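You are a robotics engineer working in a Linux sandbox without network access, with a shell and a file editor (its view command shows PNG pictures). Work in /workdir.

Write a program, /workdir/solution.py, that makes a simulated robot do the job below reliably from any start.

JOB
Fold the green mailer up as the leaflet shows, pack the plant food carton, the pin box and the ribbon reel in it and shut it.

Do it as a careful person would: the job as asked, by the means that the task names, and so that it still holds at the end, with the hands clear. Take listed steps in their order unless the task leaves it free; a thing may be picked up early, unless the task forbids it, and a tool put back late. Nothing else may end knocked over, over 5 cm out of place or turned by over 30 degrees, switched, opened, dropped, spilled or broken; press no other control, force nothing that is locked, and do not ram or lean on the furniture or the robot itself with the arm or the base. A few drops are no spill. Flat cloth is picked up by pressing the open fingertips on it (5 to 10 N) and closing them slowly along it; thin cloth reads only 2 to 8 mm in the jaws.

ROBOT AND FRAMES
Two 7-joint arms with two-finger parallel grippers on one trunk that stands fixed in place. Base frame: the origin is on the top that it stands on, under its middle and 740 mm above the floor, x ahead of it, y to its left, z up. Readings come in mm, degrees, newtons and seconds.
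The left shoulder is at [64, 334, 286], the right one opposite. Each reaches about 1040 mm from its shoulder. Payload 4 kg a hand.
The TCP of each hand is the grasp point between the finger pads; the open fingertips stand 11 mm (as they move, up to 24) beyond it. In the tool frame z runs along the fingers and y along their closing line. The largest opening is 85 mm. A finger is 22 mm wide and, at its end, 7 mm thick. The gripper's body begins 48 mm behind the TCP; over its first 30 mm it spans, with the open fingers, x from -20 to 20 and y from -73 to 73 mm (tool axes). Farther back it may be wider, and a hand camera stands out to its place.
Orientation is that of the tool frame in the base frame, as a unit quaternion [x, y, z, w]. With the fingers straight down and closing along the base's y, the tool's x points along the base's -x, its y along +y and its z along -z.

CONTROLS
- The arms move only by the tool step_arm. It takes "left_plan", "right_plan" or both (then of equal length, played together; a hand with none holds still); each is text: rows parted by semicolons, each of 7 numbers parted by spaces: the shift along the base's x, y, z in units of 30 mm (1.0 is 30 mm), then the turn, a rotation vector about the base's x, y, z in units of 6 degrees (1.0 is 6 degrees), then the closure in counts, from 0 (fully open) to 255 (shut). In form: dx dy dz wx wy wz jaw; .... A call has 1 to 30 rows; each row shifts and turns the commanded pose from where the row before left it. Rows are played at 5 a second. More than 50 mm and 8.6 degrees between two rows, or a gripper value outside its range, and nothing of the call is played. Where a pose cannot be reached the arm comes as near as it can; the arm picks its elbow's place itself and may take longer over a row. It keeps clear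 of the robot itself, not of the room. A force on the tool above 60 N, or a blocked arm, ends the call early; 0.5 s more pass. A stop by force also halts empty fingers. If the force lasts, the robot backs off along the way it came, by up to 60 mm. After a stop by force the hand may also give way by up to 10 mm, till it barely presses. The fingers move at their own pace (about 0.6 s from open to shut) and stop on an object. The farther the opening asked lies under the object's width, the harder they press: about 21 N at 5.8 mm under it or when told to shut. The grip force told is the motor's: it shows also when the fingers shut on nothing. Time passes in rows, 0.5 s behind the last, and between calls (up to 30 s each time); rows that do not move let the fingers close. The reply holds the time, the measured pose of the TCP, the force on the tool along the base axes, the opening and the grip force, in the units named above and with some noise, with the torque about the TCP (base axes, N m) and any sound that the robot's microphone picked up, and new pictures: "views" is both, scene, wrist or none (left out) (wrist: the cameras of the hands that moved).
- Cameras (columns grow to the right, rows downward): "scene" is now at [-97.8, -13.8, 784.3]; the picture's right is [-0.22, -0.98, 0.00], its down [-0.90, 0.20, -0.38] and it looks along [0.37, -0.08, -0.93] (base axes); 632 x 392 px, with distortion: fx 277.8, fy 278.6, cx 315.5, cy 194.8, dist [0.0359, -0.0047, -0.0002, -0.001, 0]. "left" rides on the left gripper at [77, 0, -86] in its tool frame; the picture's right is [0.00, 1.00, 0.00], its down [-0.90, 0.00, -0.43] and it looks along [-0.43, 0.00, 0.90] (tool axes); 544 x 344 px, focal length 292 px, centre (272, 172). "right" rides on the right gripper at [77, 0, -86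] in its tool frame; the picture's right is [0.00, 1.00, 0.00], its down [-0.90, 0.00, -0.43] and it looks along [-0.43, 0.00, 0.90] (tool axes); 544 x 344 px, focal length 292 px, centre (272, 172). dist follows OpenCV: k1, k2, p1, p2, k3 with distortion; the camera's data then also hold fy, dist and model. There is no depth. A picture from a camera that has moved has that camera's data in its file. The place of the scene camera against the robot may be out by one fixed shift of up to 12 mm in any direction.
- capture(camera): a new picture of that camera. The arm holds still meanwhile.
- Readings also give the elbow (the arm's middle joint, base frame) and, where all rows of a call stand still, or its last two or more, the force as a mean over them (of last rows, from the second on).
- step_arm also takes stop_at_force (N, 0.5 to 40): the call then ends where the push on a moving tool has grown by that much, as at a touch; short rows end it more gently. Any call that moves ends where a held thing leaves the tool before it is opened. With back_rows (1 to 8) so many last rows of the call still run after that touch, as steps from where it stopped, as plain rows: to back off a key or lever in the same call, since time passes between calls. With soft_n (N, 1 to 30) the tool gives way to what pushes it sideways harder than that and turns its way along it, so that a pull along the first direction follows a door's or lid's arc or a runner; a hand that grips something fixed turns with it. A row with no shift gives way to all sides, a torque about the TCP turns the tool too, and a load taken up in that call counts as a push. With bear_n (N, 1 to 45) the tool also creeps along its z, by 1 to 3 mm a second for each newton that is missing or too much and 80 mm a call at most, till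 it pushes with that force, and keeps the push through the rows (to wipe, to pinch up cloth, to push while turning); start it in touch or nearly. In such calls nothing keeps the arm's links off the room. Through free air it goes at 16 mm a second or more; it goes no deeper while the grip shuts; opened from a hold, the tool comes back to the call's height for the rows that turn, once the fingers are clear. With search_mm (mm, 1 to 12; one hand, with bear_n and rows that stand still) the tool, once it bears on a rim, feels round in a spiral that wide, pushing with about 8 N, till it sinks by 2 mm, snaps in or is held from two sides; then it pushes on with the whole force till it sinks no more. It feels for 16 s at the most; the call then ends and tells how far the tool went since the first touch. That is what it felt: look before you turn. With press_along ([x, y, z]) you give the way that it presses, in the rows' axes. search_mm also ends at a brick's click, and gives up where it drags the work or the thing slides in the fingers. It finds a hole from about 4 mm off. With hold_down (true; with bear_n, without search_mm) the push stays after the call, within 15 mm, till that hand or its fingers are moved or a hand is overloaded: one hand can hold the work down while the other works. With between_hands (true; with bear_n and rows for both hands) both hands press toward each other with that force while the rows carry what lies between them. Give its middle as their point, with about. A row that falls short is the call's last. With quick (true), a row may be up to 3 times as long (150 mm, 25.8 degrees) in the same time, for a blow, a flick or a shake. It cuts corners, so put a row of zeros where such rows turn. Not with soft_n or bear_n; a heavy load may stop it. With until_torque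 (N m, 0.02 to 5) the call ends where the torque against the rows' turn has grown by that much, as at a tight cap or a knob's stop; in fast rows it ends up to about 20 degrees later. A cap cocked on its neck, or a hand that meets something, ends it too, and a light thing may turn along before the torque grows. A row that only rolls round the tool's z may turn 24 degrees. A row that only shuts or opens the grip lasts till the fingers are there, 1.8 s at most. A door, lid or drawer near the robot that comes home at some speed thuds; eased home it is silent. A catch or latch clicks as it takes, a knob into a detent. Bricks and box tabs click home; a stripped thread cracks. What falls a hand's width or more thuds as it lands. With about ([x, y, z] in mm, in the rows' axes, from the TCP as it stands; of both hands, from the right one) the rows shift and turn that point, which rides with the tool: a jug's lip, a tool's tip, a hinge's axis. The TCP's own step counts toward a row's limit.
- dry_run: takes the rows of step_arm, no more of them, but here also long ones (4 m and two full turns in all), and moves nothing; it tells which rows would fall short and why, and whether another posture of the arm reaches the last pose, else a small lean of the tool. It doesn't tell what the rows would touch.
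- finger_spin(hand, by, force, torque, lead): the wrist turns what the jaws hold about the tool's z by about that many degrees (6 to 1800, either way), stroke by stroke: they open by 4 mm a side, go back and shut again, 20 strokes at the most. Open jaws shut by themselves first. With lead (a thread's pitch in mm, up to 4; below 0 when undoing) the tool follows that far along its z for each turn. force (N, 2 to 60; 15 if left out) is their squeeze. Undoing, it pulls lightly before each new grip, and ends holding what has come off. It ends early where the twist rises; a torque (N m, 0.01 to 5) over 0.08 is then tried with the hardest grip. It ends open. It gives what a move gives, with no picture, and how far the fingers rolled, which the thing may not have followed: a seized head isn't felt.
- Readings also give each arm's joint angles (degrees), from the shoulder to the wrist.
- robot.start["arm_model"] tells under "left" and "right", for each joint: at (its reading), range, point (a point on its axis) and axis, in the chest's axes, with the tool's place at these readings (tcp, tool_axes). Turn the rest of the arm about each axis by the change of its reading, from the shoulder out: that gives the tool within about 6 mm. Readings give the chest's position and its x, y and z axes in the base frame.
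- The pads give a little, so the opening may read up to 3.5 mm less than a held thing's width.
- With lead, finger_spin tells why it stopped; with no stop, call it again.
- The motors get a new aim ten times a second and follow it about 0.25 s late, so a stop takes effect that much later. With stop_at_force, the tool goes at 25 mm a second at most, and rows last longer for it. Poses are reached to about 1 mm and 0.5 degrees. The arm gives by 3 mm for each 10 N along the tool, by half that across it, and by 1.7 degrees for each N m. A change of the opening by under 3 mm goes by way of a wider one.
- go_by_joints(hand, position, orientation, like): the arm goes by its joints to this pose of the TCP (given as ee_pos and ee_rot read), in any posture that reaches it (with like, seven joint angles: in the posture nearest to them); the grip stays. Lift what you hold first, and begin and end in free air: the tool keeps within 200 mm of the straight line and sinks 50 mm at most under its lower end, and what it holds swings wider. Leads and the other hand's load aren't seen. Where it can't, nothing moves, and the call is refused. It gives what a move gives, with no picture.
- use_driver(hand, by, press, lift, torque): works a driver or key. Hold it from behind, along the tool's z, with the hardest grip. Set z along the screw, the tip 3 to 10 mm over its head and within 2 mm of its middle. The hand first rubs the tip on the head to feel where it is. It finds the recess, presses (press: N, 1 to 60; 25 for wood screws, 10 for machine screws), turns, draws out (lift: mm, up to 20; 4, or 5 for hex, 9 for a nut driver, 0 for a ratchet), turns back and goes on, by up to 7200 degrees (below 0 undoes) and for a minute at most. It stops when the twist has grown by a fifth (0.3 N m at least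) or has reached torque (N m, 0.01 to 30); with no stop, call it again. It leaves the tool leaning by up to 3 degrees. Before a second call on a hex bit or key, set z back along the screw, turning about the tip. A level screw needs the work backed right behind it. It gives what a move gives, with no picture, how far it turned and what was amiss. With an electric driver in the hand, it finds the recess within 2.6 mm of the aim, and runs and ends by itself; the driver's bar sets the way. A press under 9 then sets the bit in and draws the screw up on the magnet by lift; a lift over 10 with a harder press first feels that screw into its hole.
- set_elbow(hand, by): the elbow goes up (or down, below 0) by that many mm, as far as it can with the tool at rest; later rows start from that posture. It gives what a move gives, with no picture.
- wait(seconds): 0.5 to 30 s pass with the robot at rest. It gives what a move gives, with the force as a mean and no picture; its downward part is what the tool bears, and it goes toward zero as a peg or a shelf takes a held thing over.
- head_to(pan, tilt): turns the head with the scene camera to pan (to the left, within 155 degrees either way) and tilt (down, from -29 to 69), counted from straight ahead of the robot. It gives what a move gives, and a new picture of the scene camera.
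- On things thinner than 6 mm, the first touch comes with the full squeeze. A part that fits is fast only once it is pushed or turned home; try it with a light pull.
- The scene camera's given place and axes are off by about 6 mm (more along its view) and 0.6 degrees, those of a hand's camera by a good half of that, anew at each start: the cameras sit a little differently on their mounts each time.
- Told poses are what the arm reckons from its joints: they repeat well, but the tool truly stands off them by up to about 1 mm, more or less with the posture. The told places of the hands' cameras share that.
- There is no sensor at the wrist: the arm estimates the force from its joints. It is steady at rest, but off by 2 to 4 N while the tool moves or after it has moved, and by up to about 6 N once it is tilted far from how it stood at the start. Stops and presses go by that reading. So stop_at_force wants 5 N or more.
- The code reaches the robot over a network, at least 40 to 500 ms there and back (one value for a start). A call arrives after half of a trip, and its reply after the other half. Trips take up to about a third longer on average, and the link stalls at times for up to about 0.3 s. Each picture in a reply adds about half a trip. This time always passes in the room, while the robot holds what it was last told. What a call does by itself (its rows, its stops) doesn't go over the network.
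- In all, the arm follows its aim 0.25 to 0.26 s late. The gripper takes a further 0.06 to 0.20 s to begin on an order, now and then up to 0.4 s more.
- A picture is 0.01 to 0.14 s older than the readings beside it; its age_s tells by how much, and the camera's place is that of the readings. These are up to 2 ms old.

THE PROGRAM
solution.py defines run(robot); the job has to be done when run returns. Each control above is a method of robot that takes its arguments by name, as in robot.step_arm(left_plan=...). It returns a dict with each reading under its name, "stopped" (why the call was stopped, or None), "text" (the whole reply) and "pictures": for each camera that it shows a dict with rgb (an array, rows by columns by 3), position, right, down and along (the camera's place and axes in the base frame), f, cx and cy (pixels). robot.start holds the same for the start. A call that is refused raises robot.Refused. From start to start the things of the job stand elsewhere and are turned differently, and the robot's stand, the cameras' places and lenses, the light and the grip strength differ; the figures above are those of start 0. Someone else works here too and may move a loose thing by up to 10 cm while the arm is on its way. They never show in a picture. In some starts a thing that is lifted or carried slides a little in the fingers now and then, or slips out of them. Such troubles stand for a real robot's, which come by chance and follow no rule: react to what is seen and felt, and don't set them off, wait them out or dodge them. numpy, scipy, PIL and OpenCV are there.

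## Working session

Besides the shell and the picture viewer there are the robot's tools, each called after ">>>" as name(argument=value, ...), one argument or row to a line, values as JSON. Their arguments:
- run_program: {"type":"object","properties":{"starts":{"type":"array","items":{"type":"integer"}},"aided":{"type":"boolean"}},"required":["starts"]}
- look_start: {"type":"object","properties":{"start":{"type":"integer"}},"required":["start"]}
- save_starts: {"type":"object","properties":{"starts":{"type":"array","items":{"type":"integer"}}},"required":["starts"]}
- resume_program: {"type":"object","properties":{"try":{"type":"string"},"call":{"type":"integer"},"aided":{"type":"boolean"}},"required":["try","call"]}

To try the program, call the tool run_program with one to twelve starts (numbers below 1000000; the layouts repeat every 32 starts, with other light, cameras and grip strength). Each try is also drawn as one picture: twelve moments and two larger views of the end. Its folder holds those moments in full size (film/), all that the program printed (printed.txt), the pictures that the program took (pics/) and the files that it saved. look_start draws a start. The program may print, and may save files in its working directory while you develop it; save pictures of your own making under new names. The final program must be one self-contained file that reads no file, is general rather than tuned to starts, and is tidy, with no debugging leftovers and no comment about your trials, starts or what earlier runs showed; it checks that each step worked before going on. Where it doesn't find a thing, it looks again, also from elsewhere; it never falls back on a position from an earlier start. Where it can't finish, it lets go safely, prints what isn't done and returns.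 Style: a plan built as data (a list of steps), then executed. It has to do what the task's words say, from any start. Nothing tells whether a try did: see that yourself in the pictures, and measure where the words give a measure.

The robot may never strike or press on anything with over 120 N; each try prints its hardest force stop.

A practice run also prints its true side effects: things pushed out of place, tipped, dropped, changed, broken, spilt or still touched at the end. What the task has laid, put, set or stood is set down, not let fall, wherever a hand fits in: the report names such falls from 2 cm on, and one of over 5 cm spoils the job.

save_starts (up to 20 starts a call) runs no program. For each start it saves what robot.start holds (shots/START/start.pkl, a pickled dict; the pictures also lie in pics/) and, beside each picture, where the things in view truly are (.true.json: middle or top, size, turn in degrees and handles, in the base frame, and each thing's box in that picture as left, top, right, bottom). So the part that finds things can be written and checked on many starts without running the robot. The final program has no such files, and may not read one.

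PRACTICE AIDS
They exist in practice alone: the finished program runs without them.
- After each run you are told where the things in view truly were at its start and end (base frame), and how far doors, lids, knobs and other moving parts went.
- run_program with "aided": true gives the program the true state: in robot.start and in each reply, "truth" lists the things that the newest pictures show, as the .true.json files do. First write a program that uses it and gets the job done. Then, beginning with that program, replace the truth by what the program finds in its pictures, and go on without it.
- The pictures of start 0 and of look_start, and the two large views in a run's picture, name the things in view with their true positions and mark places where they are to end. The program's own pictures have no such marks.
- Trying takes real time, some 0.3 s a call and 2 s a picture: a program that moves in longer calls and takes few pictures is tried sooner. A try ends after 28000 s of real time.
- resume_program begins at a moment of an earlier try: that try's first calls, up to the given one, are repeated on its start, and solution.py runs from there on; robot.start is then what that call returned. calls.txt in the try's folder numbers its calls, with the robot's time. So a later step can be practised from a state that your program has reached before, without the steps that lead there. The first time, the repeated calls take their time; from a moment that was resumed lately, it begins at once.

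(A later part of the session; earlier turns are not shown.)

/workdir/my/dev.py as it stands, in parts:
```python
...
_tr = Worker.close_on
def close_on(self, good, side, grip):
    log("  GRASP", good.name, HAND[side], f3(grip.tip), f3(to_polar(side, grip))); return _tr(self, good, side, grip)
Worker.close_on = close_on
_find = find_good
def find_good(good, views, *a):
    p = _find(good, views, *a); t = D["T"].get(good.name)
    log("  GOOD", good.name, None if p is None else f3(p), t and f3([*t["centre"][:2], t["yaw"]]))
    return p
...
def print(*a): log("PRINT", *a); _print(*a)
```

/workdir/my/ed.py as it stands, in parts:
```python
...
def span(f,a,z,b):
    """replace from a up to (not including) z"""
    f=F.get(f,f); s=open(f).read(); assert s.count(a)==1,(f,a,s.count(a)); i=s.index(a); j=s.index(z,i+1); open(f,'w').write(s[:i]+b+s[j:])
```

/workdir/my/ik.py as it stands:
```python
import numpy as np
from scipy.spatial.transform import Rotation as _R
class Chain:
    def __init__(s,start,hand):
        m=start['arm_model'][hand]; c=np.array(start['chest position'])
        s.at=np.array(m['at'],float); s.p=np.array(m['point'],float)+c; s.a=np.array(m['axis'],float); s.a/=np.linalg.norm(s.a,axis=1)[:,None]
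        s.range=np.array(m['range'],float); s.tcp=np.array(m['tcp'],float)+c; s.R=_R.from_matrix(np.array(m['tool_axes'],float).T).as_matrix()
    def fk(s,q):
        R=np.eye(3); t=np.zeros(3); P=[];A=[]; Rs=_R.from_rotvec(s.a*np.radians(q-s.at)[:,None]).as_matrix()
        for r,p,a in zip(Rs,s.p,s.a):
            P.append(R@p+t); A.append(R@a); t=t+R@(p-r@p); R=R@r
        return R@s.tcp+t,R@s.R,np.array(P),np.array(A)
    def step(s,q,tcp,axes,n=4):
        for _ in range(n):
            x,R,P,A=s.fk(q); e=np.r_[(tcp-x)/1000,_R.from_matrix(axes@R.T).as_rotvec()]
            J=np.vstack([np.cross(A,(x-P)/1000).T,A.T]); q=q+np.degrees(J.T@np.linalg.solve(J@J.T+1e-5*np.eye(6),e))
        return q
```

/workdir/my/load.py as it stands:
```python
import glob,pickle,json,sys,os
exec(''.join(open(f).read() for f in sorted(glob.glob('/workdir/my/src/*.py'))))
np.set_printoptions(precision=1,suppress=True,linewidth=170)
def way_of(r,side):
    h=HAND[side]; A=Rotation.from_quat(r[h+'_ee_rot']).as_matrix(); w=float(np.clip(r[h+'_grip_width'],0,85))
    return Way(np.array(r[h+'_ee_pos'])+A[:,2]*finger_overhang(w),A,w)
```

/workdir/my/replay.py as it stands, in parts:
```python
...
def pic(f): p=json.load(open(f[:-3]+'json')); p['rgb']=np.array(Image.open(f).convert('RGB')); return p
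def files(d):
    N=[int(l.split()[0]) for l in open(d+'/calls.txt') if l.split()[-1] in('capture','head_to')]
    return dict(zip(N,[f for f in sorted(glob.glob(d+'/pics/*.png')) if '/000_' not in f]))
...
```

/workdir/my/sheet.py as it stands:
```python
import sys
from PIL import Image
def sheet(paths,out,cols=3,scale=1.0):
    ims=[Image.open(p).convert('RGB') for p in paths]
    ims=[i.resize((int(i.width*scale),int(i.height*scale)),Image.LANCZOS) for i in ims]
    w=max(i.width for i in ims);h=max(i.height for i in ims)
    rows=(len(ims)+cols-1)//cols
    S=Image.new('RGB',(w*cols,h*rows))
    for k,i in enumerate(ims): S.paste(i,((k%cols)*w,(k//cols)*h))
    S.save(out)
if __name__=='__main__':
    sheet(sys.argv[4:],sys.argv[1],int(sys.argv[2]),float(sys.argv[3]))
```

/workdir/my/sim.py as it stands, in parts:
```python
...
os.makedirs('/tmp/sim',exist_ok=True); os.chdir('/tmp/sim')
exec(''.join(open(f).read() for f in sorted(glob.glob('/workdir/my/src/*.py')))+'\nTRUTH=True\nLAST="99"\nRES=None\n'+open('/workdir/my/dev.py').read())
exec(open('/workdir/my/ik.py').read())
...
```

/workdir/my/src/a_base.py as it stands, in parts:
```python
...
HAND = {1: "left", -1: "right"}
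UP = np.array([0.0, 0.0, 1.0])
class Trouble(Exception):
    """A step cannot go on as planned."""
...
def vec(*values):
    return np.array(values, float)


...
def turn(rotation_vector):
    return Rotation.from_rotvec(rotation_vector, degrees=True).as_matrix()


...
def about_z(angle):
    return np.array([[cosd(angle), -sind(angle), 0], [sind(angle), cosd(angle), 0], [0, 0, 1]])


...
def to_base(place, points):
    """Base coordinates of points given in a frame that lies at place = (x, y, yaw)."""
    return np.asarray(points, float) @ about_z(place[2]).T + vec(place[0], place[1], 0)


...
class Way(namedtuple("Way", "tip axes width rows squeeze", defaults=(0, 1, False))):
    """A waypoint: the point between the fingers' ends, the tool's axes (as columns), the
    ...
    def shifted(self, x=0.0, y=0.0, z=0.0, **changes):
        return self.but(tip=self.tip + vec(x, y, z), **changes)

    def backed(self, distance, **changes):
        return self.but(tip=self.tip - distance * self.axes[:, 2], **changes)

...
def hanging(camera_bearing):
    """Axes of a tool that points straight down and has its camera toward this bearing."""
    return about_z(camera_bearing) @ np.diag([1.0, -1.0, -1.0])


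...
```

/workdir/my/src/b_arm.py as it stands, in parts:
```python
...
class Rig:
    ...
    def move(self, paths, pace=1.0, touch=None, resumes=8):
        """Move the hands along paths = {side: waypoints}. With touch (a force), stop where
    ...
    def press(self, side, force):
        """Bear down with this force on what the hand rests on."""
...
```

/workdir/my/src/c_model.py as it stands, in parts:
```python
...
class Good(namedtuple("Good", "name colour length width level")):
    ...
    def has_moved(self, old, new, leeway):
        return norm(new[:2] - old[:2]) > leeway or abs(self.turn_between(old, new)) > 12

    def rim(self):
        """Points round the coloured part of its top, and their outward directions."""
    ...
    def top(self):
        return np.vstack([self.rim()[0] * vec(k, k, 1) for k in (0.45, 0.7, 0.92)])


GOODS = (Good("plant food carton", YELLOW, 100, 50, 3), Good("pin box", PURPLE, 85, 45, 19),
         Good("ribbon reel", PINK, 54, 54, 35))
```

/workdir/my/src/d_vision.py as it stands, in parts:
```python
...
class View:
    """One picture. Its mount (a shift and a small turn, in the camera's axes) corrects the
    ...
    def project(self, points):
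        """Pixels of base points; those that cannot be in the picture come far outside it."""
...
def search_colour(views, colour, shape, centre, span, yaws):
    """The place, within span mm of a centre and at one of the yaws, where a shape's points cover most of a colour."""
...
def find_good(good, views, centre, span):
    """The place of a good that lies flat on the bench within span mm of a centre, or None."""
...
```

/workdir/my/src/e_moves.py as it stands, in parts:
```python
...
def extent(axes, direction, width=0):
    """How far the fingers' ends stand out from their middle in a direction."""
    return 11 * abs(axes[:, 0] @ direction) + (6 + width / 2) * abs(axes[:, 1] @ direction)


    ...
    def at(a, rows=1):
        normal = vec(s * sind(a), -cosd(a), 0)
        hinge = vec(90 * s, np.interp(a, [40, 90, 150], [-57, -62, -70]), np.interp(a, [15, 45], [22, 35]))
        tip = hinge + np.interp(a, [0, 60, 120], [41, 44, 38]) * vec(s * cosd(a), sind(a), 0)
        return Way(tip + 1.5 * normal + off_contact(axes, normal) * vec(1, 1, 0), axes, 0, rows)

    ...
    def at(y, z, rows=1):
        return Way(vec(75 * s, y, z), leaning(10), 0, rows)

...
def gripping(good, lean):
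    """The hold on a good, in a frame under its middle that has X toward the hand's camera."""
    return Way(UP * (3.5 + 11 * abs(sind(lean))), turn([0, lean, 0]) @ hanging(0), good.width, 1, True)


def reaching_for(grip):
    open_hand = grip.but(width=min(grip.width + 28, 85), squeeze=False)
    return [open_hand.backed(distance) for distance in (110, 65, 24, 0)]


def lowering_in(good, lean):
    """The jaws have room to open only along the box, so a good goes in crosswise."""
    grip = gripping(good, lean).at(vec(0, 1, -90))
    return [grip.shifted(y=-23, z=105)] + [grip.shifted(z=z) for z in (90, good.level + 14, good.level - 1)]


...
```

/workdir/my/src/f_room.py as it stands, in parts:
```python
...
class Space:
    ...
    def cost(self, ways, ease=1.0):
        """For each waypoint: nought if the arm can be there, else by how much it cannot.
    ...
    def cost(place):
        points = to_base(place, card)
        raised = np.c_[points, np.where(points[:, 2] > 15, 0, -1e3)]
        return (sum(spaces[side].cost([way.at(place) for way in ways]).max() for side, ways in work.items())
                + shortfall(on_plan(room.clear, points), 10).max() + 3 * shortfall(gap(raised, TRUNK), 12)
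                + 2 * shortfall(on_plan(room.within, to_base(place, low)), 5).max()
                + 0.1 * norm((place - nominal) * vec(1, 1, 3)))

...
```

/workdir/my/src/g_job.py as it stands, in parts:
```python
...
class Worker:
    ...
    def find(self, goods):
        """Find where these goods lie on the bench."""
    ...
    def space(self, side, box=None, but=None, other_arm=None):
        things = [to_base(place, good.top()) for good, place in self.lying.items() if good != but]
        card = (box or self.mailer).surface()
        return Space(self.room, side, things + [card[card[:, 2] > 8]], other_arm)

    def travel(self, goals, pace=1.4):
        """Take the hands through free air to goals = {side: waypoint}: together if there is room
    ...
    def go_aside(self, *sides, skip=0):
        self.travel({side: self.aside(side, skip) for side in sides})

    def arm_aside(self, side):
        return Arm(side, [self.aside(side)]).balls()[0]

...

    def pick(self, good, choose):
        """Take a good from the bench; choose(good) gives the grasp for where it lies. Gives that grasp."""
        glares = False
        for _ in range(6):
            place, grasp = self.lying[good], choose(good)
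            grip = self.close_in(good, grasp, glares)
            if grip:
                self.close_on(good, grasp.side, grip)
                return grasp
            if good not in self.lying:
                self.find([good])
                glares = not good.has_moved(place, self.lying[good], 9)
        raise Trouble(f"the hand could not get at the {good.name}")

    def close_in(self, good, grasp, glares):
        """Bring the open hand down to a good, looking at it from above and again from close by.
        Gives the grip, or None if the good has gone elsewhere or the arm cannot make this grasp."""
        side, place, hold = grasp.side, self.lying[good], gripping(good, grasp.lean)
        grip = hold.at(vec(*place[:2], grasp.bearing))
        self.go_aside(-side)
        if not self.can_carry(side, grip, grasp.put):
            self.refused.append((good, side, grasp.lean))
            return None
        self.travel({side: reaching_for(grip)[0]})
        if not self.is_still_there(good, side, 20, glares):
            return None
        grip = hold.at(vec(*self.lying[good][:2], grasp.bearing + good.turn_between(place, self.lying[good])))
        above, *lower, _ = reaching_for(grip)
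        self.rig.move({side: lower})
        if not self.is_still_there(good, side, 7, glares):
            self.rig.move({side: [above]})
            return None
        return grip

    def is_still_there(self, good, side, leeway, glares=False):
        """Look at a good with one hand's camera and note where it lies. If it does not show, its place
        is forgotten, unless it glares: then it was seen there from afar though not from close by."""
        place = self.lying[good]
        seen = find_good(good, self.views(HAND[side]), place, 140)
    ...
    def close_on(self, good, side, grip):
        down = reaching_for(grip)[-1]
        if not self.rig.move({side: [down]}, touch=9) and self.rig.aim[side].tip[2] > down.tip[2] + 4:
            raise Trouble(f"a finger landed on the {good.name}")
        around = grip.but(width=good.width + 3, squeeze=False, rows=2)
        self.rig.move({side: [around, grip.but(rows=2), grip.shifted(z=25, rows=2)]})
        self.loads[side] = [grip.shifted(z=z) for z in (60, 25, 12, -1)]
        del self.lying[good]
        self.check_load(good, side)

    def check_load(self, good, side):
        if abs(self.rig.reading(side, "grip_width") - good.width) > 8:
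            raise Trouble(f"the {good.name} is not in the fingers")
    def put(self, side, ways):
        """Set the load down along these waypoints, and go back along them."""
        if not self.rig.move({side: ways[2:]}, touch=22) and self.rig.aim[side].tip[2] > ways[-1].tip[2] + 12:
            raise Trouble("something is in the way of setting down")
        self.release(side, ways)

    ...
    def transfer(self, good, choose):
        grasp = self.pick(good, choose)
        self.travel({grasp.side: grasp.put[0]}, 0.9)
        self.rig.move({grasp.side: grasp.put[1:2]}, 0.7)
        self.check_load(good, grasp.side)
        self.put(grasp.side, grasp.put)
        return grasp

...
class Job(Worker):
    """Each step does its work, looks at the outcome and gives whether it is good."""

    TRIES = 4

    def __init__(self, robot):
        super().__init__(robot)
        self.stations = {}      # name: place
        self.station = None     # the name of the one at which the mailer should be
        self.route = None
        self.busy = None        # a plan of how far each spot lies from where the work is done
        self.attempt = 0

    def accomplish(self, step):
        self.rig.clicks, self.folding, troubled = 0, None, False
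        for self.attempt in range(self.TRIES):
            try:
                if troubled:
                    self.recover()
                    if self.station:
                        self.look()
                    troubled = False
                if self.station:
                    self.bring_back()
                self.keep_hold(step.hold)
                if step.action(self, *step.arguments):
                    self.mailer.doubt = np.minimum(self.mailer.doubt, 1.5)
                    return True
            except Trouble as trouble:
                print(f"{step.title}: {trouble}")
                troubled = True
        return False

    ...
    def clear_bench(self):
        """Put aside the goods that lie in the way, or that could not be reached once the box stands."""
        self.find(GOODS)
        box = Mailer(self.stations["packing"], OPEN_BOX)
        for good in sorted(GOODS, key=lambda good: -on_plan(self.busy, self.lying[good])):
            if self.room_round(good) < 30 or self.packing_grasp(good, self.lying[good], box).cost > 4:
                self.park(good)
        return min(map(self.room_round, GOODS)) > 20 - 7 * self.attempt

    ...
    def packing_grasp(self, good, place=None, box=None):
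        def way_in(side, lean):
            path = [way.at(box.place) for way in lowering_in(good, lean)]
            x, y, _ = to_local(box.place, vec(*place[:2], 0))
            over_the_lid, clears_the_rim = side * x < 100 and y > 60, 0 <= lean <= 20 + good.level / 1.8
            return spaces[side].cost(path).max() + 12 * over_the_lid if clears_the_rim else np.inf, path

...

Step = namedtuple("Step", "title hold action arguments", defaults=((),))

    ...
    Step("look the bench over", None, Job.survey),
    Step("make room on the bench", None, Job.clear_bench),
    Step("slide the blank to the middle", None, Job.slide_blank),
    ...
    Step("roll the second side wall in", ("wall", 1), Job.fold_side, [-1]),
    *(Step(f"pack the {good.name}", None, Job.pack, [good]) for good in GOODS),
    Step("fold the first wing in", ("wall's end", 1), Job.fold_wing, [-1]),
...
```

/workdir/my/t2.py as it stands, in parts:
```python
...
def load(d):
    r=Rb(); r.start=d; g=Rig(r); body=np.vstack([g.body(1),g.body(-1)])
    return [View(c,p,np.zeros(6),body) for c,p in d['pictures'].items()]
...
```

View /tmp/e.png

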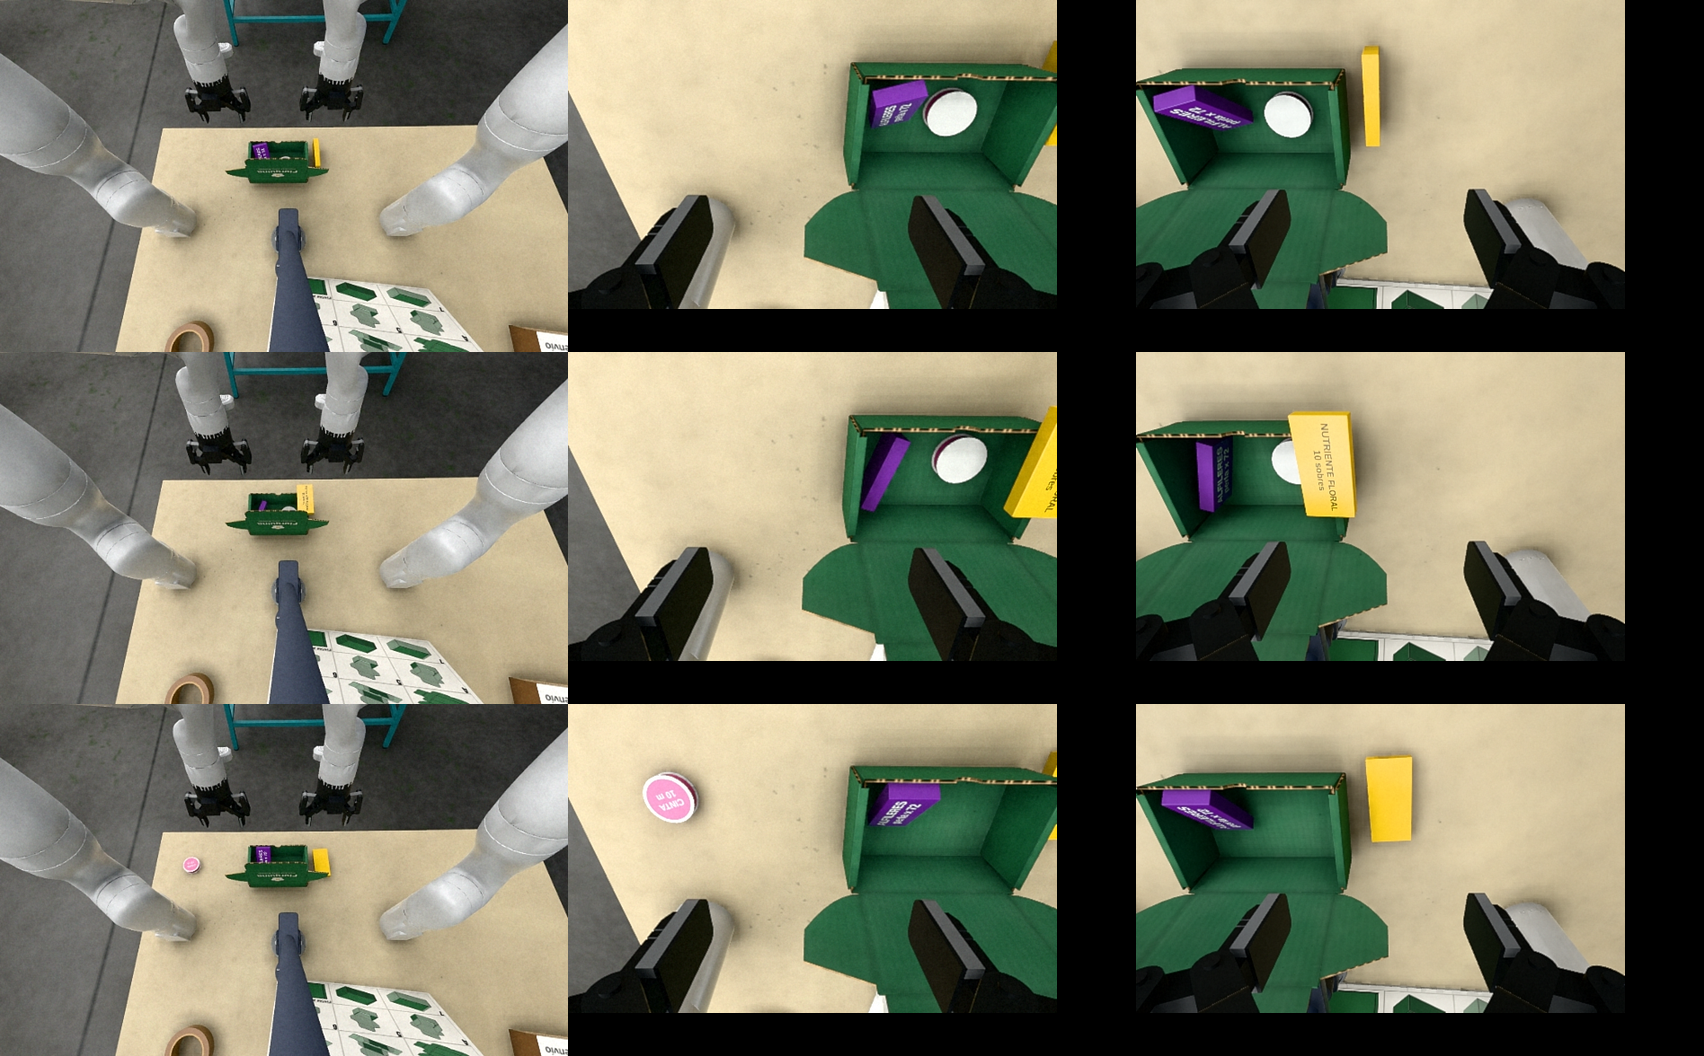

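```bash
cd /workdir; python3 - <<'E'
import sys; sys.path.insert(0,'/workdir/my'); from ed import *
sub('e','''def lowering_in(good, lean):
    """The jaws have room to open only along the box, so a good goes in crosswise."""
    grip = gripping(good, lean).at(vec(0, 1, -90))
    return [grip.shifted(y=-23, z=105)] + [grip.shifted(z=z) for z in (90, good.level + 14, good.level - 1)]
''','''def drawing(good, middle, heading, lean, shift):
    """Shut fingers come down on the middle of a good and draw it over the bench (base frame)."""
    axes = about_z(heading) @ turn([0, lean, 0]) @ hanging(0)
    touch = Way(vec(*middle, good.HEIGHT + extent(axes, UP)), axes)
    return [touch.backed(110), touch, touch.shifted(*shift), touch.shifted(*shift).backed(110)]


def lowering_in(s, good, lean):
    """A good comes in over a side wall and lies crosswise: the jaws have room to open only along the box."""
    grip = gripping(good, lean).at(vec(0, 1, -90))
    return [grip.shifted(175 * s, -9, 105)] + [grip.shifted(z=z) for z in (90, good.level + 14, good.level - 1)]
''')
sub('g','lowering_in(good, lean)]','lowering_in(side, good, lean)]')
sub('g','''        self.rig.move({grasp.side: grasp.put[1:2]}, 0.7)
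''','''        self.rig.move({grasp.side: grasp.put[1:2]}, 1.2)
''')
span('g','    def pick(self, good, choose):','    def close_in(','''    def pick(self, good, choose):
        """Take a good from the bench; choose(good) gives the grasp for where it lies. Gives that grasp."""
        glares = False
        for tries in range(8):
            place, grasp = self.lying[good], choose(good)
            if tries < 2 and self.is_hemmed_in(good, grasp):
                self.draw_out(good)
            elif grip := self.close_in(good, grasp, glares):
                if self.close_on(good, grasp.side, grip):
                    return grasp
                if self.is_still_there(good, grasp.side, 15, glares):
                    self.draw_out(good)
            if good not in self.lying:
                self.find([good])
                glares = not good.has_moved(place, self.lying[good], 9)
        raise Trouble(f"the hand could not get at the {good.name}")

    def is_hemmed_in(self, good, grasp):
        """Whether the open hand would touch something on its way to this grasp."""
        grip = gripping(good, grasp.lean).at(vec(*self.lying[good][:2], grasp.bearing))
        return self.space(grasp.side, but=good).cost(reaching_for(grip), ease=0).max() > 6

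    def draw_out(self, good):
        """Slide a good toward where there is most room for it."""
        place = self.lying[good]
        spaces = {side: self.space(side, None, good, self.arm_aside(-side)) for side in HAND}
        shift = spaces[1].way_out(to_base(place, good.rim()[0]), 50)
        options = [(side, drawing(good, place[:2], heading, lean, shift), lean / 20)
                   for side, heading, lean in itertools.product(HAND, range(0, 360, 30), (0, 15, 30))]
        side, (above, touch, _, clear), _ = min(options, key=lambda o: spaces[o[0]].cost(o[1]).max() + o[2])
        self.go_aside(-side)
        self.travel({side: above})
        self.rig.move({side: [touch.backed(-4)]}, touch=7)
        self.rig.press(side, 10)
        self.rig.move({side: [self.rig.aim[side].shifted(*shift, rows=11), clear]})
        del self.lying[good]

''')
span('g','    def close_on(self, good, side, grip):','        around = ','''    def close_on(self, good, side, grip):
        """Grip a good and lift it. Gives False if the hand lands on something before it is round the good."""
        above, *_, down = reaching_for(grip)
        if not self.rig.move({side: [down]}, touch=9) and self.rig.aim[side].tip[2] > down.tip[2] + 4:
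            self.rig.move({side: [above]})
            return False
''')
sub('g','''        self.check_load(good, side)

    def check_load''','''        self.check_load(good, side)
        return True

    def check_load''')
sub('g','''    TRIES = 4

''','')
sub('g','range(self.TRIES)','range(step.tries)')
sub('g','Step = namedtuple("Step", "title hold action arguments", defaults=((),))','Step = namedtuple("Step", "title hold action arguments tries", defaults=((), 4))')
sub('g','None, Job.clear_bench),','None, Job.clear_bench, tries=8),')
sub('g','None, Job.pack, [good]) for','None, Job.pack, [good], tries=7) for')
sub('g','> 20 - 7 * self.attempt','> max(20 - 7 * self.attempt, -1)')
E
cat my/sim.py | head -80; grep -n dry_run runs/068_start3338/calls.txt | head -12; sed -n 1,60p runs/068_start3338/calls.txt | awk '{printf "%s:%s ", $1,$4}'
```

```text
"""offline stand-in with drawn pictures: sim.py [-v] starts..."""
import sys,glob,json,os,pickle,time
os.makedirs('/tmp/sim',exist_ok=True); os.chdir('/tmp/sim')
exec(''.join(open(f).read() for f in sorted(glob.glob('/workdir/my/src/*.py')))+'\nTRUTH=True\nLAST="99"\nRES=None\n'+open('/workdir/my/dev.py').read())
exec(open('/workdir/my/ik.py').read())
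COL={YELLOW:(215,175,40),PURPLE:(130,60,160),PINK:(235,120,160)}
CAM=np.array([[0,1,0],[-0.9026,0,-0.4305],[-0.4305,0,0.9026]])
def RESULT(step):
    f=step.action.__name__; s=step.arguments[0] if step.arguments else 0
    if s not in (1,-1): return {}
    return {'fold_front_wall':{'front wall':85},'fold_front_ear':{part(s,'front ear'):92},'crease_inner_wall':{part(s,'inner wall'):27},'fold_back_ear':{part(s,'back ear'):90},
      'raise_back_wall':{'back wall':86},'fold_side':dict.fromkeys(SIDE_WALL[s],90),'fold_wing':{part(s,'wing'):96},'fold_tuck':{'tuck':41},'shut_lid':{'lid':94,'tuck':85}}.get(f,{})
class Fake:
    class Refused(Exception): pass
    def __init__(s,st):
        s.start=pickle.load(open(f'/workdir/shots/{st}/start.pkl','rb')); s.s=dict(s.start); T={}
        for c in ['scene','left','right']:
            for t in json.load(open(f'/workdir/shots/{st}/pics/000_{c}.true.json'))['things']:
                if 'yaw' in t and 'centre' in t: T[t['name']]=vec(*t['centre'][:2],t['yaw'])
        if st==11: T['ribbon reel']=vec(149,-580,0)
        if st==17: T['plant food carton']=vec(250,480,20)
        s.leaf=None
        if 'leaflet' in T:
            L=np.array([(x,-96.5+193*u,265*u) for x in np.linspace(-210,210,60) for u in np.linspace(0,1,45)]); s.leaf=cKDTree(to_base(T['leaflet'],L))
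        s.m=Mailer(T['green mailer']); s.g={g:[T[g.name],0.] for g in GOODS}; rig=Rig(s); s.w=dict(rig.aim); s.held={}; s.worst={}; s.pinch=None
        V=[View(c,s.start['pictures'][c],np.zeros(6),np.vstack([rig.body(1),rig.body(-1)])) for c in('scene','left','right')]; s.room=Room(V,s.m.place)
        s.scene=pickle.load(open('/workdir/runs/041_start29/survey.pkl','rb'))['pictures']['scene']; s.q={k:rig.reading(k,'joint angles') for k in HAND}; s.ch={k:Chain(s.start,h) for k,h in HAND.items()}; s.clicks=0; s.nj=0
    def truth(s):
        return [dict(name='green mailer',centre=[*s.m.place[:2],2],yaw=wrap(s.m.place[2]))]+[dict(name=g.name,centre=[*p[:2],z+8],yaw=p[2]) for g,(p,z) in s.g.items()]+[dict(name=my_name(n),now=s.m[n]) for n in PANELS]
    def capture(s,camera):
        if camera=='scene': p=dict(s.scene)
        else:
            w=s.w[1 if camera=='left' else -1]; r,d,a=CAM@w.axes.T; p=dict(s.start['pictures'][camera],position=w.tcp+w.axes@vec(77,0,-86),right=r,down=d,along=a)
        v=View(camera,p,np.zeros(6),None); im=np.full((p['rgb'].shape[0]*3,p['rgb'].shape[1]*3,3),70,np.uint8)
        def hull(P,c):
            q=v.project(P); q=q[q[:,0]>-999]
            if len(q)>2: cv2.fillConvexPoly(im,cv2.convexHull(np.rint(q*3+1).astype(np.int32)),c)
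        hull(GROUND[s.room.within>0],(200,178,138)); L,n=ndimage.label(s.room.clear<0)
        for k in range(n): hull(GROUND[L==k+1],(225,225,220))
        R,S=s.m.frames()
        for i,pn in enumerate(PANELS.values()):
            o=np.array(pn.outline,float); o=np.linspace(o,np.roll(o,1,0),6).reshape(-1,2); hull(np.vstack([np.c_[o,np.full(len(o),z)] for z in(0,3)])@R[i].T+S[i],(75,140,85))
        for g,(pl,z) in sorted(s.g.items(),key=lambda x:x[1][1]):
            P=to_base(pl,g.rim()[0] if g.is_round else np.array([(a*g.length/2,b*g.width/2,c) for a in(1,-1) for b in(1,-1) for c in(0,16)]))+UP*z; c=P.mean(0)+UP*8
            if range_to_card((R,S),v.eye,c[None])[0]>norm(c-v.eye)-2: hull(P,COL[g.colour])
        return dict(stopped=None,truth=s.truth(),pictures={camera:dict(p,rgb=cv2.resize(im,None,fx=1/3,fy=1/3,interpolation=cv2.INTER_AREA))})
    def wait(s,seconds): return dict(s.s,stopped=None)
    def head_to(s,pan,tilt): return {**s.s,**s.capture('scene')}
    def go_by_joints(s,hand,position,orientation,like):
        k=1 if hand=='left' else -1; q=s.ch[k].step(np.array(like),np.array(position),Rotation.from_quat(orientation).as_matrix(),12); s.nj+=1
        dev=max(norm(s.ch[k].fk(x)[0]-position) for x in np.linspace(s.q[k],q,7)); s.q[k]=q; s.s['clock']+=2
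        if dev>12: s.worst[f'{s.n}dev']=round(dev)
        s.s.update({hand+'_elbow':s.ch[k].fk(q)[2][3],hand+'_joint angles':q}); return dict(s.s,stopped=None,truth=s.truth())
    def step_arm(s,left_plan=None,right_plan=None,stop_at_force=None):
        job=D['job']; P={k:np.array([r.split() for r in t.split(';')],float) for k,t in((1,left_plan),(-1,right_plan)) if t}; stack=[f.name for f in traceback.extract_stack()]
        W={k:[] for k in HAND}; width={k:s.s[HAND[k]+'_grip_width'] for k in HAND}
        for i in range(len(next(iter(P.values())))):
            old=dict(s.w)
            for k,rows in P.items():
                r=rows[i]; assert norm(r[:3])*30<50 and norm(r[3:6])*6<8.6; A=turn(r[3:6]*6)@s.w[k].axes; tcp=s.w[k].tcp+r[:3]*30; w=(255-r[6])/3
                for g,(pl,z) in s.g.items():
                    if w==0 and width[k]>g.width and norm(tcp-vec(*pl[:2],z+22))<18: s.held[k]=(g,Way(tcp+A[:,2]*finger_overhang(g.width)-UP*z,A).seen_from(pl))
                if k in s.held and w>0: del s.held[k]
                if k in s.held: w=s.held[k][0].width
                s.w[k]=Way(tcp+A[:,2]*finger_overhang(w),A,w,1,k in s.held); width[k]=w
                if k in s.held: g,loc=s.held[k]; s.g[g]=[place_under(s.w[k],loc),s.w[k].tip[2]-loc.tip[2]]
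                if 'carry' in stack and not {'take_hold','let_go','travel'}&set(stack): s.m.place=place_under(s.w[k],old[k].seen_from(s.m.place))
            if 'drag' in stack and all(w.tip[2]<5 for w in[*old.values(),*s.w.values()]):
                a,b=[(w[1].tip+w[-1].tip)/2 for w in(old,s.w)]; d=0.55*wrap(np.diff([bearing(*(w[1].tip-w[-1].tip)[1::-1]) for w in(old,s.w)])[0])
                s.m.place=vec(*(a+0.8*(b-a)+about_z(d)@(vec(*s.m.place[:2],0)-a))[:2],s.m.place[2]+d)
            for k in HAND: W[k].append(s.w[k])
            s.s['clock']+=max(0.2,max(norm(r[i,:3])*30/25 for r in P.values())) if stop_at_force else 0.2
        s.s['clock']+=0.9
        for k,h in HAND.items():
            w=s.w[k]
            for x in W[k] if k in P else []:
                s.q[k]=s.ch[k].step(s.q[k],x.tcp,x.axes,3); lim=np.max([s.ch[k].range[:,0]-s.q[k],s.q[k]-s.ch[k].range[:,1]],axis=0); e=s.ch[k].fk(s.q[k])[2][3]
                if lim.max()>0: key=f'{s.n}q{lim.argmax()+1}{h[0]}'; s.worst[key]=max(s.worst.get(key,0),round(lim.max()))
                if (b:=70-(s.room.back[1]-e@s.room.back[0]))>0: key=f'{s.n}elbow'; s.worst[key]=max(s.worst.get(key,0),round(b))
            s.s.update({h+'_ee_pos':w.tcp,h+'_ee_rot':Rotation.from_matrix(w.axes).as_quat(),h+'_grip_width':max(w.width,6*('take_hold' in stack)),h+'_gripper_force':20*('take_hold' in stack),h+'_elbow':s.ch[k].fk(s.q[k])[2][3],h+'_joint angles':s.q[k]})
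11:11 15.1 s dry_run
19:19 26.5 s dry_run
25:25 30.9 s dry_run
31:31 35.4 s dry_run
37:37 39.9 s dry_run
43:43 44.3 s dry_run
58:58 62.0 s dry_run
73:73 87.1 s dry_run
332:332 516.6 s dry_run
353:353 556.6 s dry_run
371:371 587.5 s dry_run
382:382 598.8 s dry_run
1:head_to 2:step_arm 3:go_by_joints 4:go_by_joints 5:head_to 6:capture 7:capture 8:head_to 9:capture 10:capture 11:dry_run 12:step_arm 13:go_by_joints 14:go_by_joints 15:capture 16:step_arm 17:capture 18:step_arm 19:dry_run 20:step_arm 21:capture 22:step_arm 23:capture 24:step_arm 25:dry_run 26:step_arm 27:capture 28:step_arm 29:capture 30:step_arm 31:dry_run 32:step_arm 33:capture 34:step_arm 35:capture 36:step_arm 37:dry_run 38:step_arm 39:capture 40:step_arm 41:capture 42:step_arm 43:dry_run 44:step_arm 45:capture 46:step_arm 47:capture 48:step_arm 49:wait 50:step_arm 51:step_arm 52:step_arm 53:go_by_joints 54:go_by_joints 55:head_to 56:capture 57:capture 58:dry_run 59:step_arm 60:go_by_joints 
```

```bash
cd /workdir; ls runs/068_start3338/pics | grep png | head -24 | tr '\n' ' '; cat my/replay.py | head -30; f=$(ls runs/068_start3338/pics/*.png | sed -n '6,9p;22,23p'); echo $f; python3 my/sheet.py /tmp/e.png 3 0.9 $f
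```

```text
000_left.png 000_right.png 000_scene.png 001_scene.png 006_scene.png 007_left.png 008_right.png 009_scene.png 010_left.png 011_right.png 017_right.png 019_right.png 024_right.png 026_right.png 031_right.png 033_right.png 038_right.png 040_right.png 044_right.png 047_right.png 051_right.png 053_right.png 063_scene.png 064_left.png """exec after load.py: looks(run_dir) -> [(step, L, views)], picture files by call"""
from PIL import Image
def pic(f): p=json.load(open(f[:-3]+'json')); p['rgb']=np.array(Image.open(f).convert('RGB')); return p
def files(d):
    N=[int(l.split()[0]) for l in open(d+'/calls.txt') if l.split()[-1] in('capture','head_to')]
    return dict(zip(N,[f for f in sorted(glob.glob(d+'/pics/*.png')) if '/000_' not in f]))
def looks(d,steps=range(99)):
    S=pickle.load(open(d+'/state.pkl','rb')); F=files(d); last=None; starts={k:pickle.loads(v)['n'] for k,v in S['states'].items()}
    for L in S['looks']:
        if L['n']==last: continue
        last=L['n']; step=max(k for k,n in starts.items() if n<last)
        if step in steps:
            m=Mailer(); m.place,m.angles,m.doubt=map(np.copy,L['before']); t=Mailer()
            if L['true']: t.place,t.angles=L['true']
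            yield step,last,m,t,[View(c,pic(F[n]),mo,a) for c,n,mo,a in L['views']]
def draw(V,m,reach=4):
    ims=[]
    for v in V:
        im=cv2.resize(np.uint8(np.clip(v.rgb,0,255))[...,::-1],None,fx=2,fy=2); e=match_edges(v,m.frames(),reach); P=v.project(e.point)*2+0.5
        for p,f,s in zip(P,e.found,e.shift): cv2.circle(im,tuple(np.int32(np.rint(p)).tolist()),2,(255,255,0) if f else (0,0,255),-1)
        if v.camera=='scene': c=np.int32(v.project(to_base(m.place,vec(0,30,40)))*2)+400; im=cv2.copyMakeBorder(im,400,400,400,400,0)[c[1]-140:c[1]+140,c[0]-220:c[0]+220]
        ims.append(cv2.resize(im,(544,344),interpolation=cv2.INTER_AREA))
    return np.hstack(ims)
runs/068_start3338/pics/007_left.png runs/068_start3338/pics/008_right.png runs/068_start3338/pics/009_scene.png runs/068_start3338/pics/010_left.png runs/068_start3338/pics/053_right.png runs/068_start3338/pics/063_scene.png
```

View /tmp/e.png

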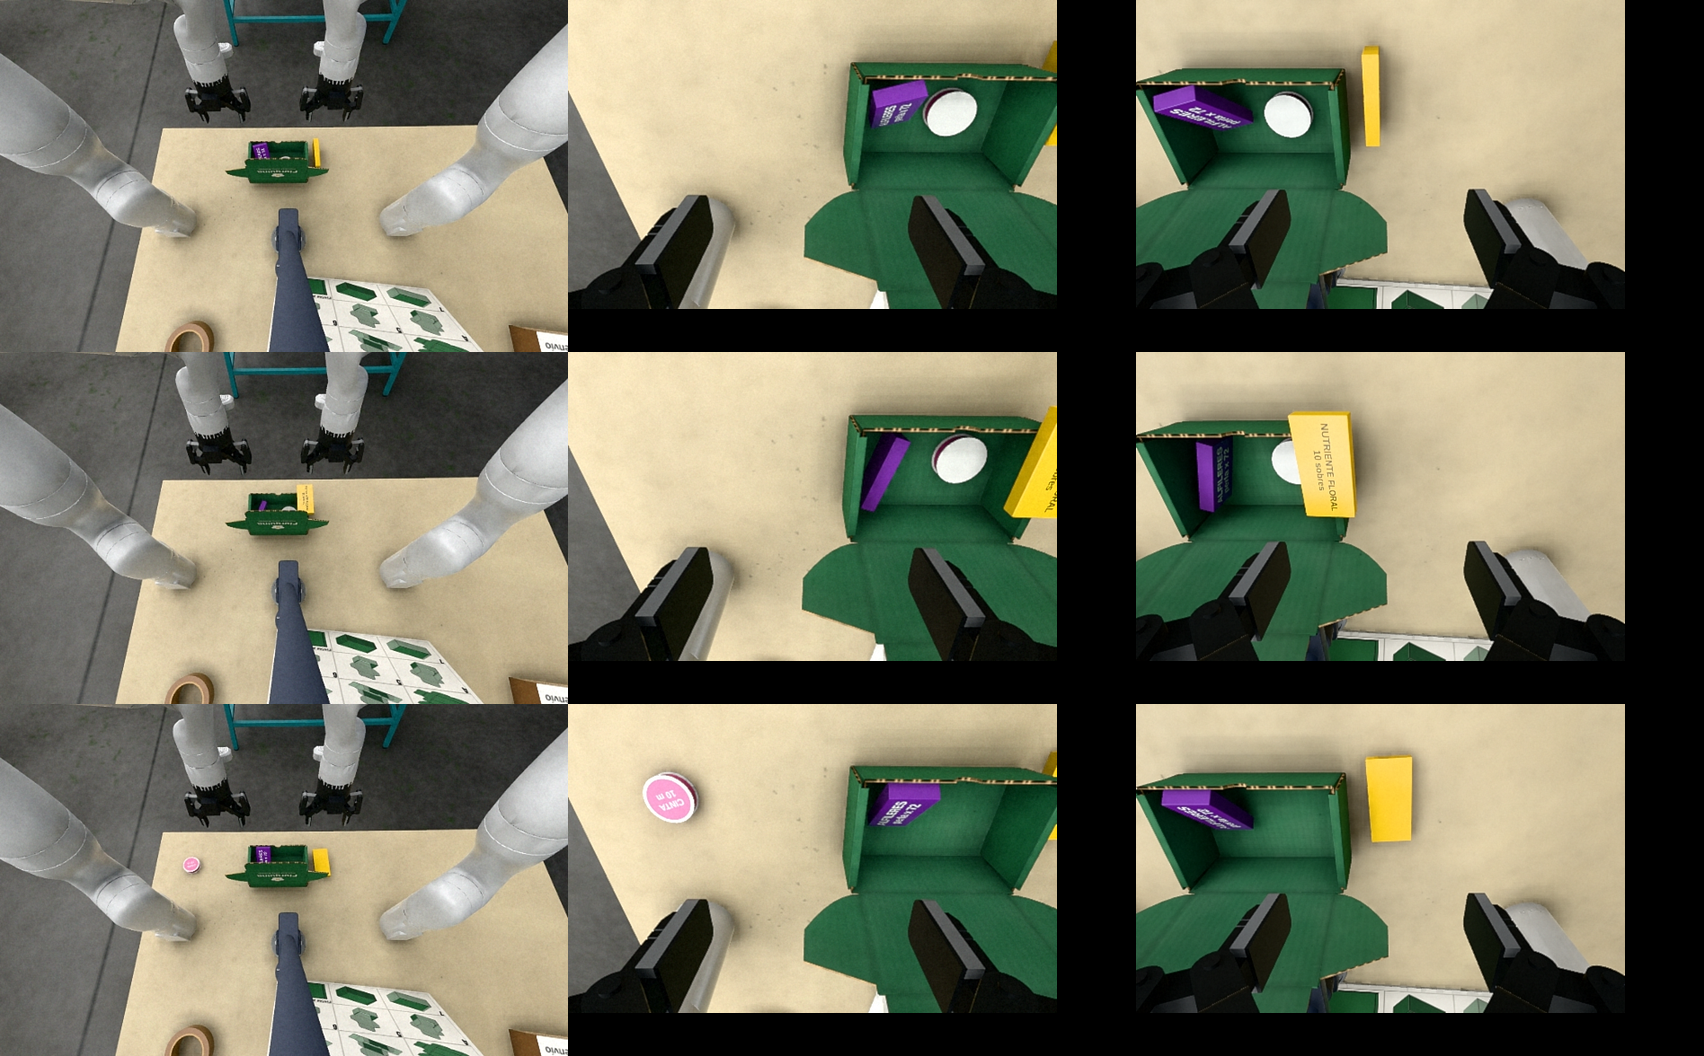

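```bash
cd /workdir; grep -n "def search_colour" -A18 my/src/d_vision.py; grep -n "def edge_weights" -A6 my/src/d_vision.py; python3 - <<'E'
exec(open('/workdir/my/load.py').read()); exec(open('/workdir/my/replay.py').read())
d='runs/068_start3338'; F=files(d); arms=np.array([[0,0,3000,1.]])
p=find_good(GOODS[1],[View(c,pic(F[n]),np.zeros(6),arms) for c,n in (('scene',8),('left',9),('right',10))],vec(200,0),800); print(p)
ims=[]
for n in (15,17,21,23,27,29,45,47,62,63,64,65):
    if n not in F: continue
    v=View('right',pic(F[n]),np.zeros(6),arms); g=GOODS[1]
    s=search_colour([v], g.colour, g.top(), p, 140, range(0,180,10))
    q=find_good(g,[v],p,140); print(n,s,q,v.eye,v.axes[2]); p=q
    if n in (21,23):
        im=cv2.resize(np.uint8(np.clip(v.rgb,0,255))[...,::-1],None,fx=2,fy=2)
        for x in v.project(to_base(q,g.rim()[0]))*2+.5: cv2.circle(im,tuple(np.int32(x).tolist()),2,(255,255,0),-1)
        ims.append(im[150:600,300:800])
cv2.imwrite('/tmp/e.png',np.hstack(ims))
E
```

```text
193:def search_colour(views, colour, shape, centre, span, yaws):
194-    """The place, within span mm of a centre and at one of the yaws, where a shape's points cover most of a colour."""
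195-    cell = 6
196-    levels, level = np.unique(np.rint(shape[:, 2] / 8) * 8, return_inverse=True)
197-    inner, rim = span // cell, int(norm(shape[:, :2]).max() / cell) + 1
198-    offsets = np.mgrid[-inner - rim:inner + rim + 1, -inner - rim:inner + rim + 1, 0:1][..., 0]
199-    ground = np.moveaxis(offsets, 0, -1) * cell + vec(*centre[:2], 0)
200-    worth = np.zeros(CLUTTER + 1, np.float32)
201-    worth[[colour, TABLE]] = 1, -1
202-    evidence = [sum(worth[view.label_at(ground + UP * z)] for view in views) for z in levels]
203-    size, best = 2 * inner + 1, []
204-    for yaw in yaws:
205-        cells = np.rint(shape @ about_z(yaw).T / cell).astype(int)[:, :2] + rim
206-        total = sum(evidence[k][i:i + size, j:j + size] for (i, j), k in zip(cells, level))
207-        total = cv2.GaussianBlur(total, (0, 0), 1.0)
208-        peak = np.array(np.unravel_index(total.argmax(), total.shape))
209-        best.append((total.max(), *(centre[:2] + (peak - inner) * cell), yaw))
210-    return vec(*max(best)[1:])
211-
140:def edge_weights(scale, shift, reach):
141-    noise = np.hypot(0.6, 0.8 / scale)
142-    return noise ** -2.0 / (1 + (shift / np.maximum(noise, reach / 3)) ** 2) ** 2
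143-
144-
145-def fit_mailer(mailer, views, reaches=(14, 10, 7, 5, 4, 3, 3), calibrate=False):
146-    """Bring the mailer's place and creases (with calibrate, also the cameras' mounts) into
[ 134.9 -168.5   72.4]
15 [ 134.9 -162.5   70. ] [ 135.3 -169.    71.3] [181.6 -26.3 177.2] [-0.2 -0.7 -0.7]
17 [ 141.3 -157.    70. ] [ 142.3 -157.8   71.1] [171.  -56.   96.7] [-0.2 -0.7 -0.7]
21 [ 136.3 -163.8   70. ] [ 135.7 -168.4   71.4] [187.5 -22.4 177.3] [-0.2 -0.7 -0.7]
23 [ 141.7 -156.4   70. ] [ 142.  -158.5   71.1] [170.1 -58.9  96.4] [-0.2 -0.7 -0.7]
27 [ 136.  -164.5   70. ] [ 135.5 -168.7   71.3] [186.2 -23.5 177.4] [-0.2 -0.7 -0.7]
29 [ 141.5 -156.7   70. ] [ 142.2 -158.2   71.1] [169.6 -59.9  95.8] [-0.2 -0.7 -0.7]
45 [ 136.2 -164.2   70. ] [ 135.5 -168.6   71.1] [187.4 -22.5 176.8] [-0.2 -0.7 -0.7]
47 [ 141.5 -156.6   70. ] [ 142.2 -158.2   71.1] [170.2 -59.8  95.4] [-0.2 -0.7 -0.7]
62 [ 136.2 -164.2   70. ] [ 135.4 -168.8   71.3] [182.4 -25.5 177.2] [-0.2 -0.7 -0.7]
64 [ 141.4 -156.8   70. ] [ 142.4 -157.8   71.1] [171.4 -54.5  95.9] [-0.2 -0.7 -0.7]
```

View /tmp/e.png

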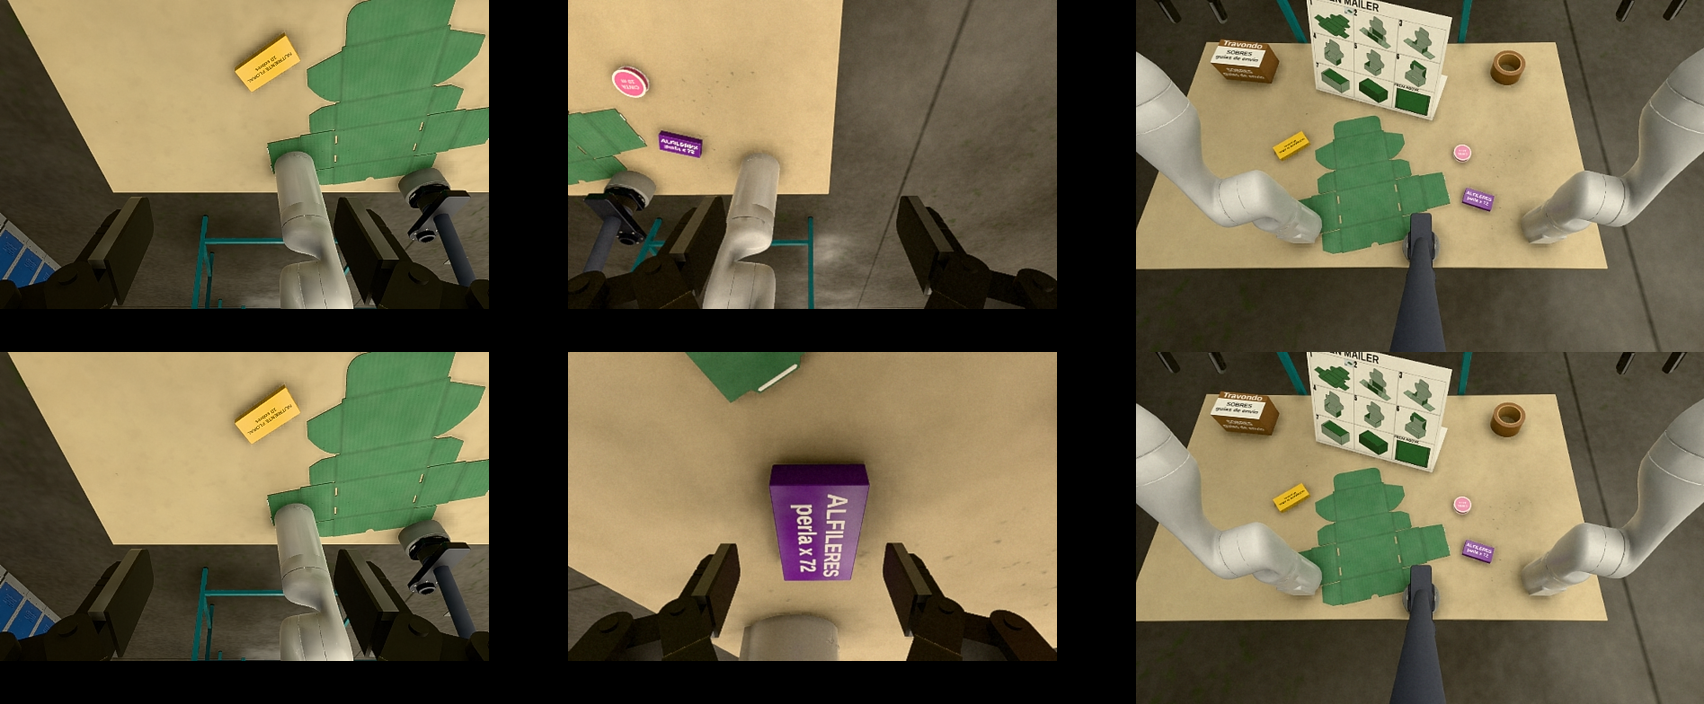

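```bash
cd /workdir; python3 - <<'E'
import json,glob,collections
S=collections.defaultdict(dict)
for f in glob.glob('shots/*/pics/000_*.true.json'):
    st=int(f.split('/')[1])
    for t in json.load(open(f))['things']:
        if t['name'] in('pin box','plant food carton','ribbon reel','green mailer') and 'size' in t: S[t['name']][st]=tuple(t['size'])
for k,v in S.items(): print(k,collections.Counter(v.values()))
print(t)
E
grep -h -A3 "GRASP" runs/055_*/log.txt | grep -E "GRASP|@" | awk '/GRASP/{n=$2} /close_on/{for(i=1;i<=NF;i++) if($i ~ /^w[0-9]/) print n,$i}' | sort | uniq -c
```

```text
green mailer Counter({(186.0, 113.0, 3.0): 32})
plant food carton Counter({(100.0, 50.0, 16.0): 31})
pin box Counter({(85.0, 45.0, 16.0): 32})
ribbon reel Counter({(54.0, 54.0, 16.0): 31})
{'name': 'green mailer left back ear', 'centre': [337.0, 275.0, 2.0], 'handles': [[341.0, 295.0, 2.0]], 'moves': 'turns', 'axis': [0.92, -0.38, 0.0], 'pivot': [329.0, 251.0, 2.0], 'now': 0.0, 'shut_open': [90.0, 0.0]}
     22 pin w44
      1 plant w40
     16 plant w50
      4 ribbon w53
     17 ribbon w54
      1 ribbon w82
```

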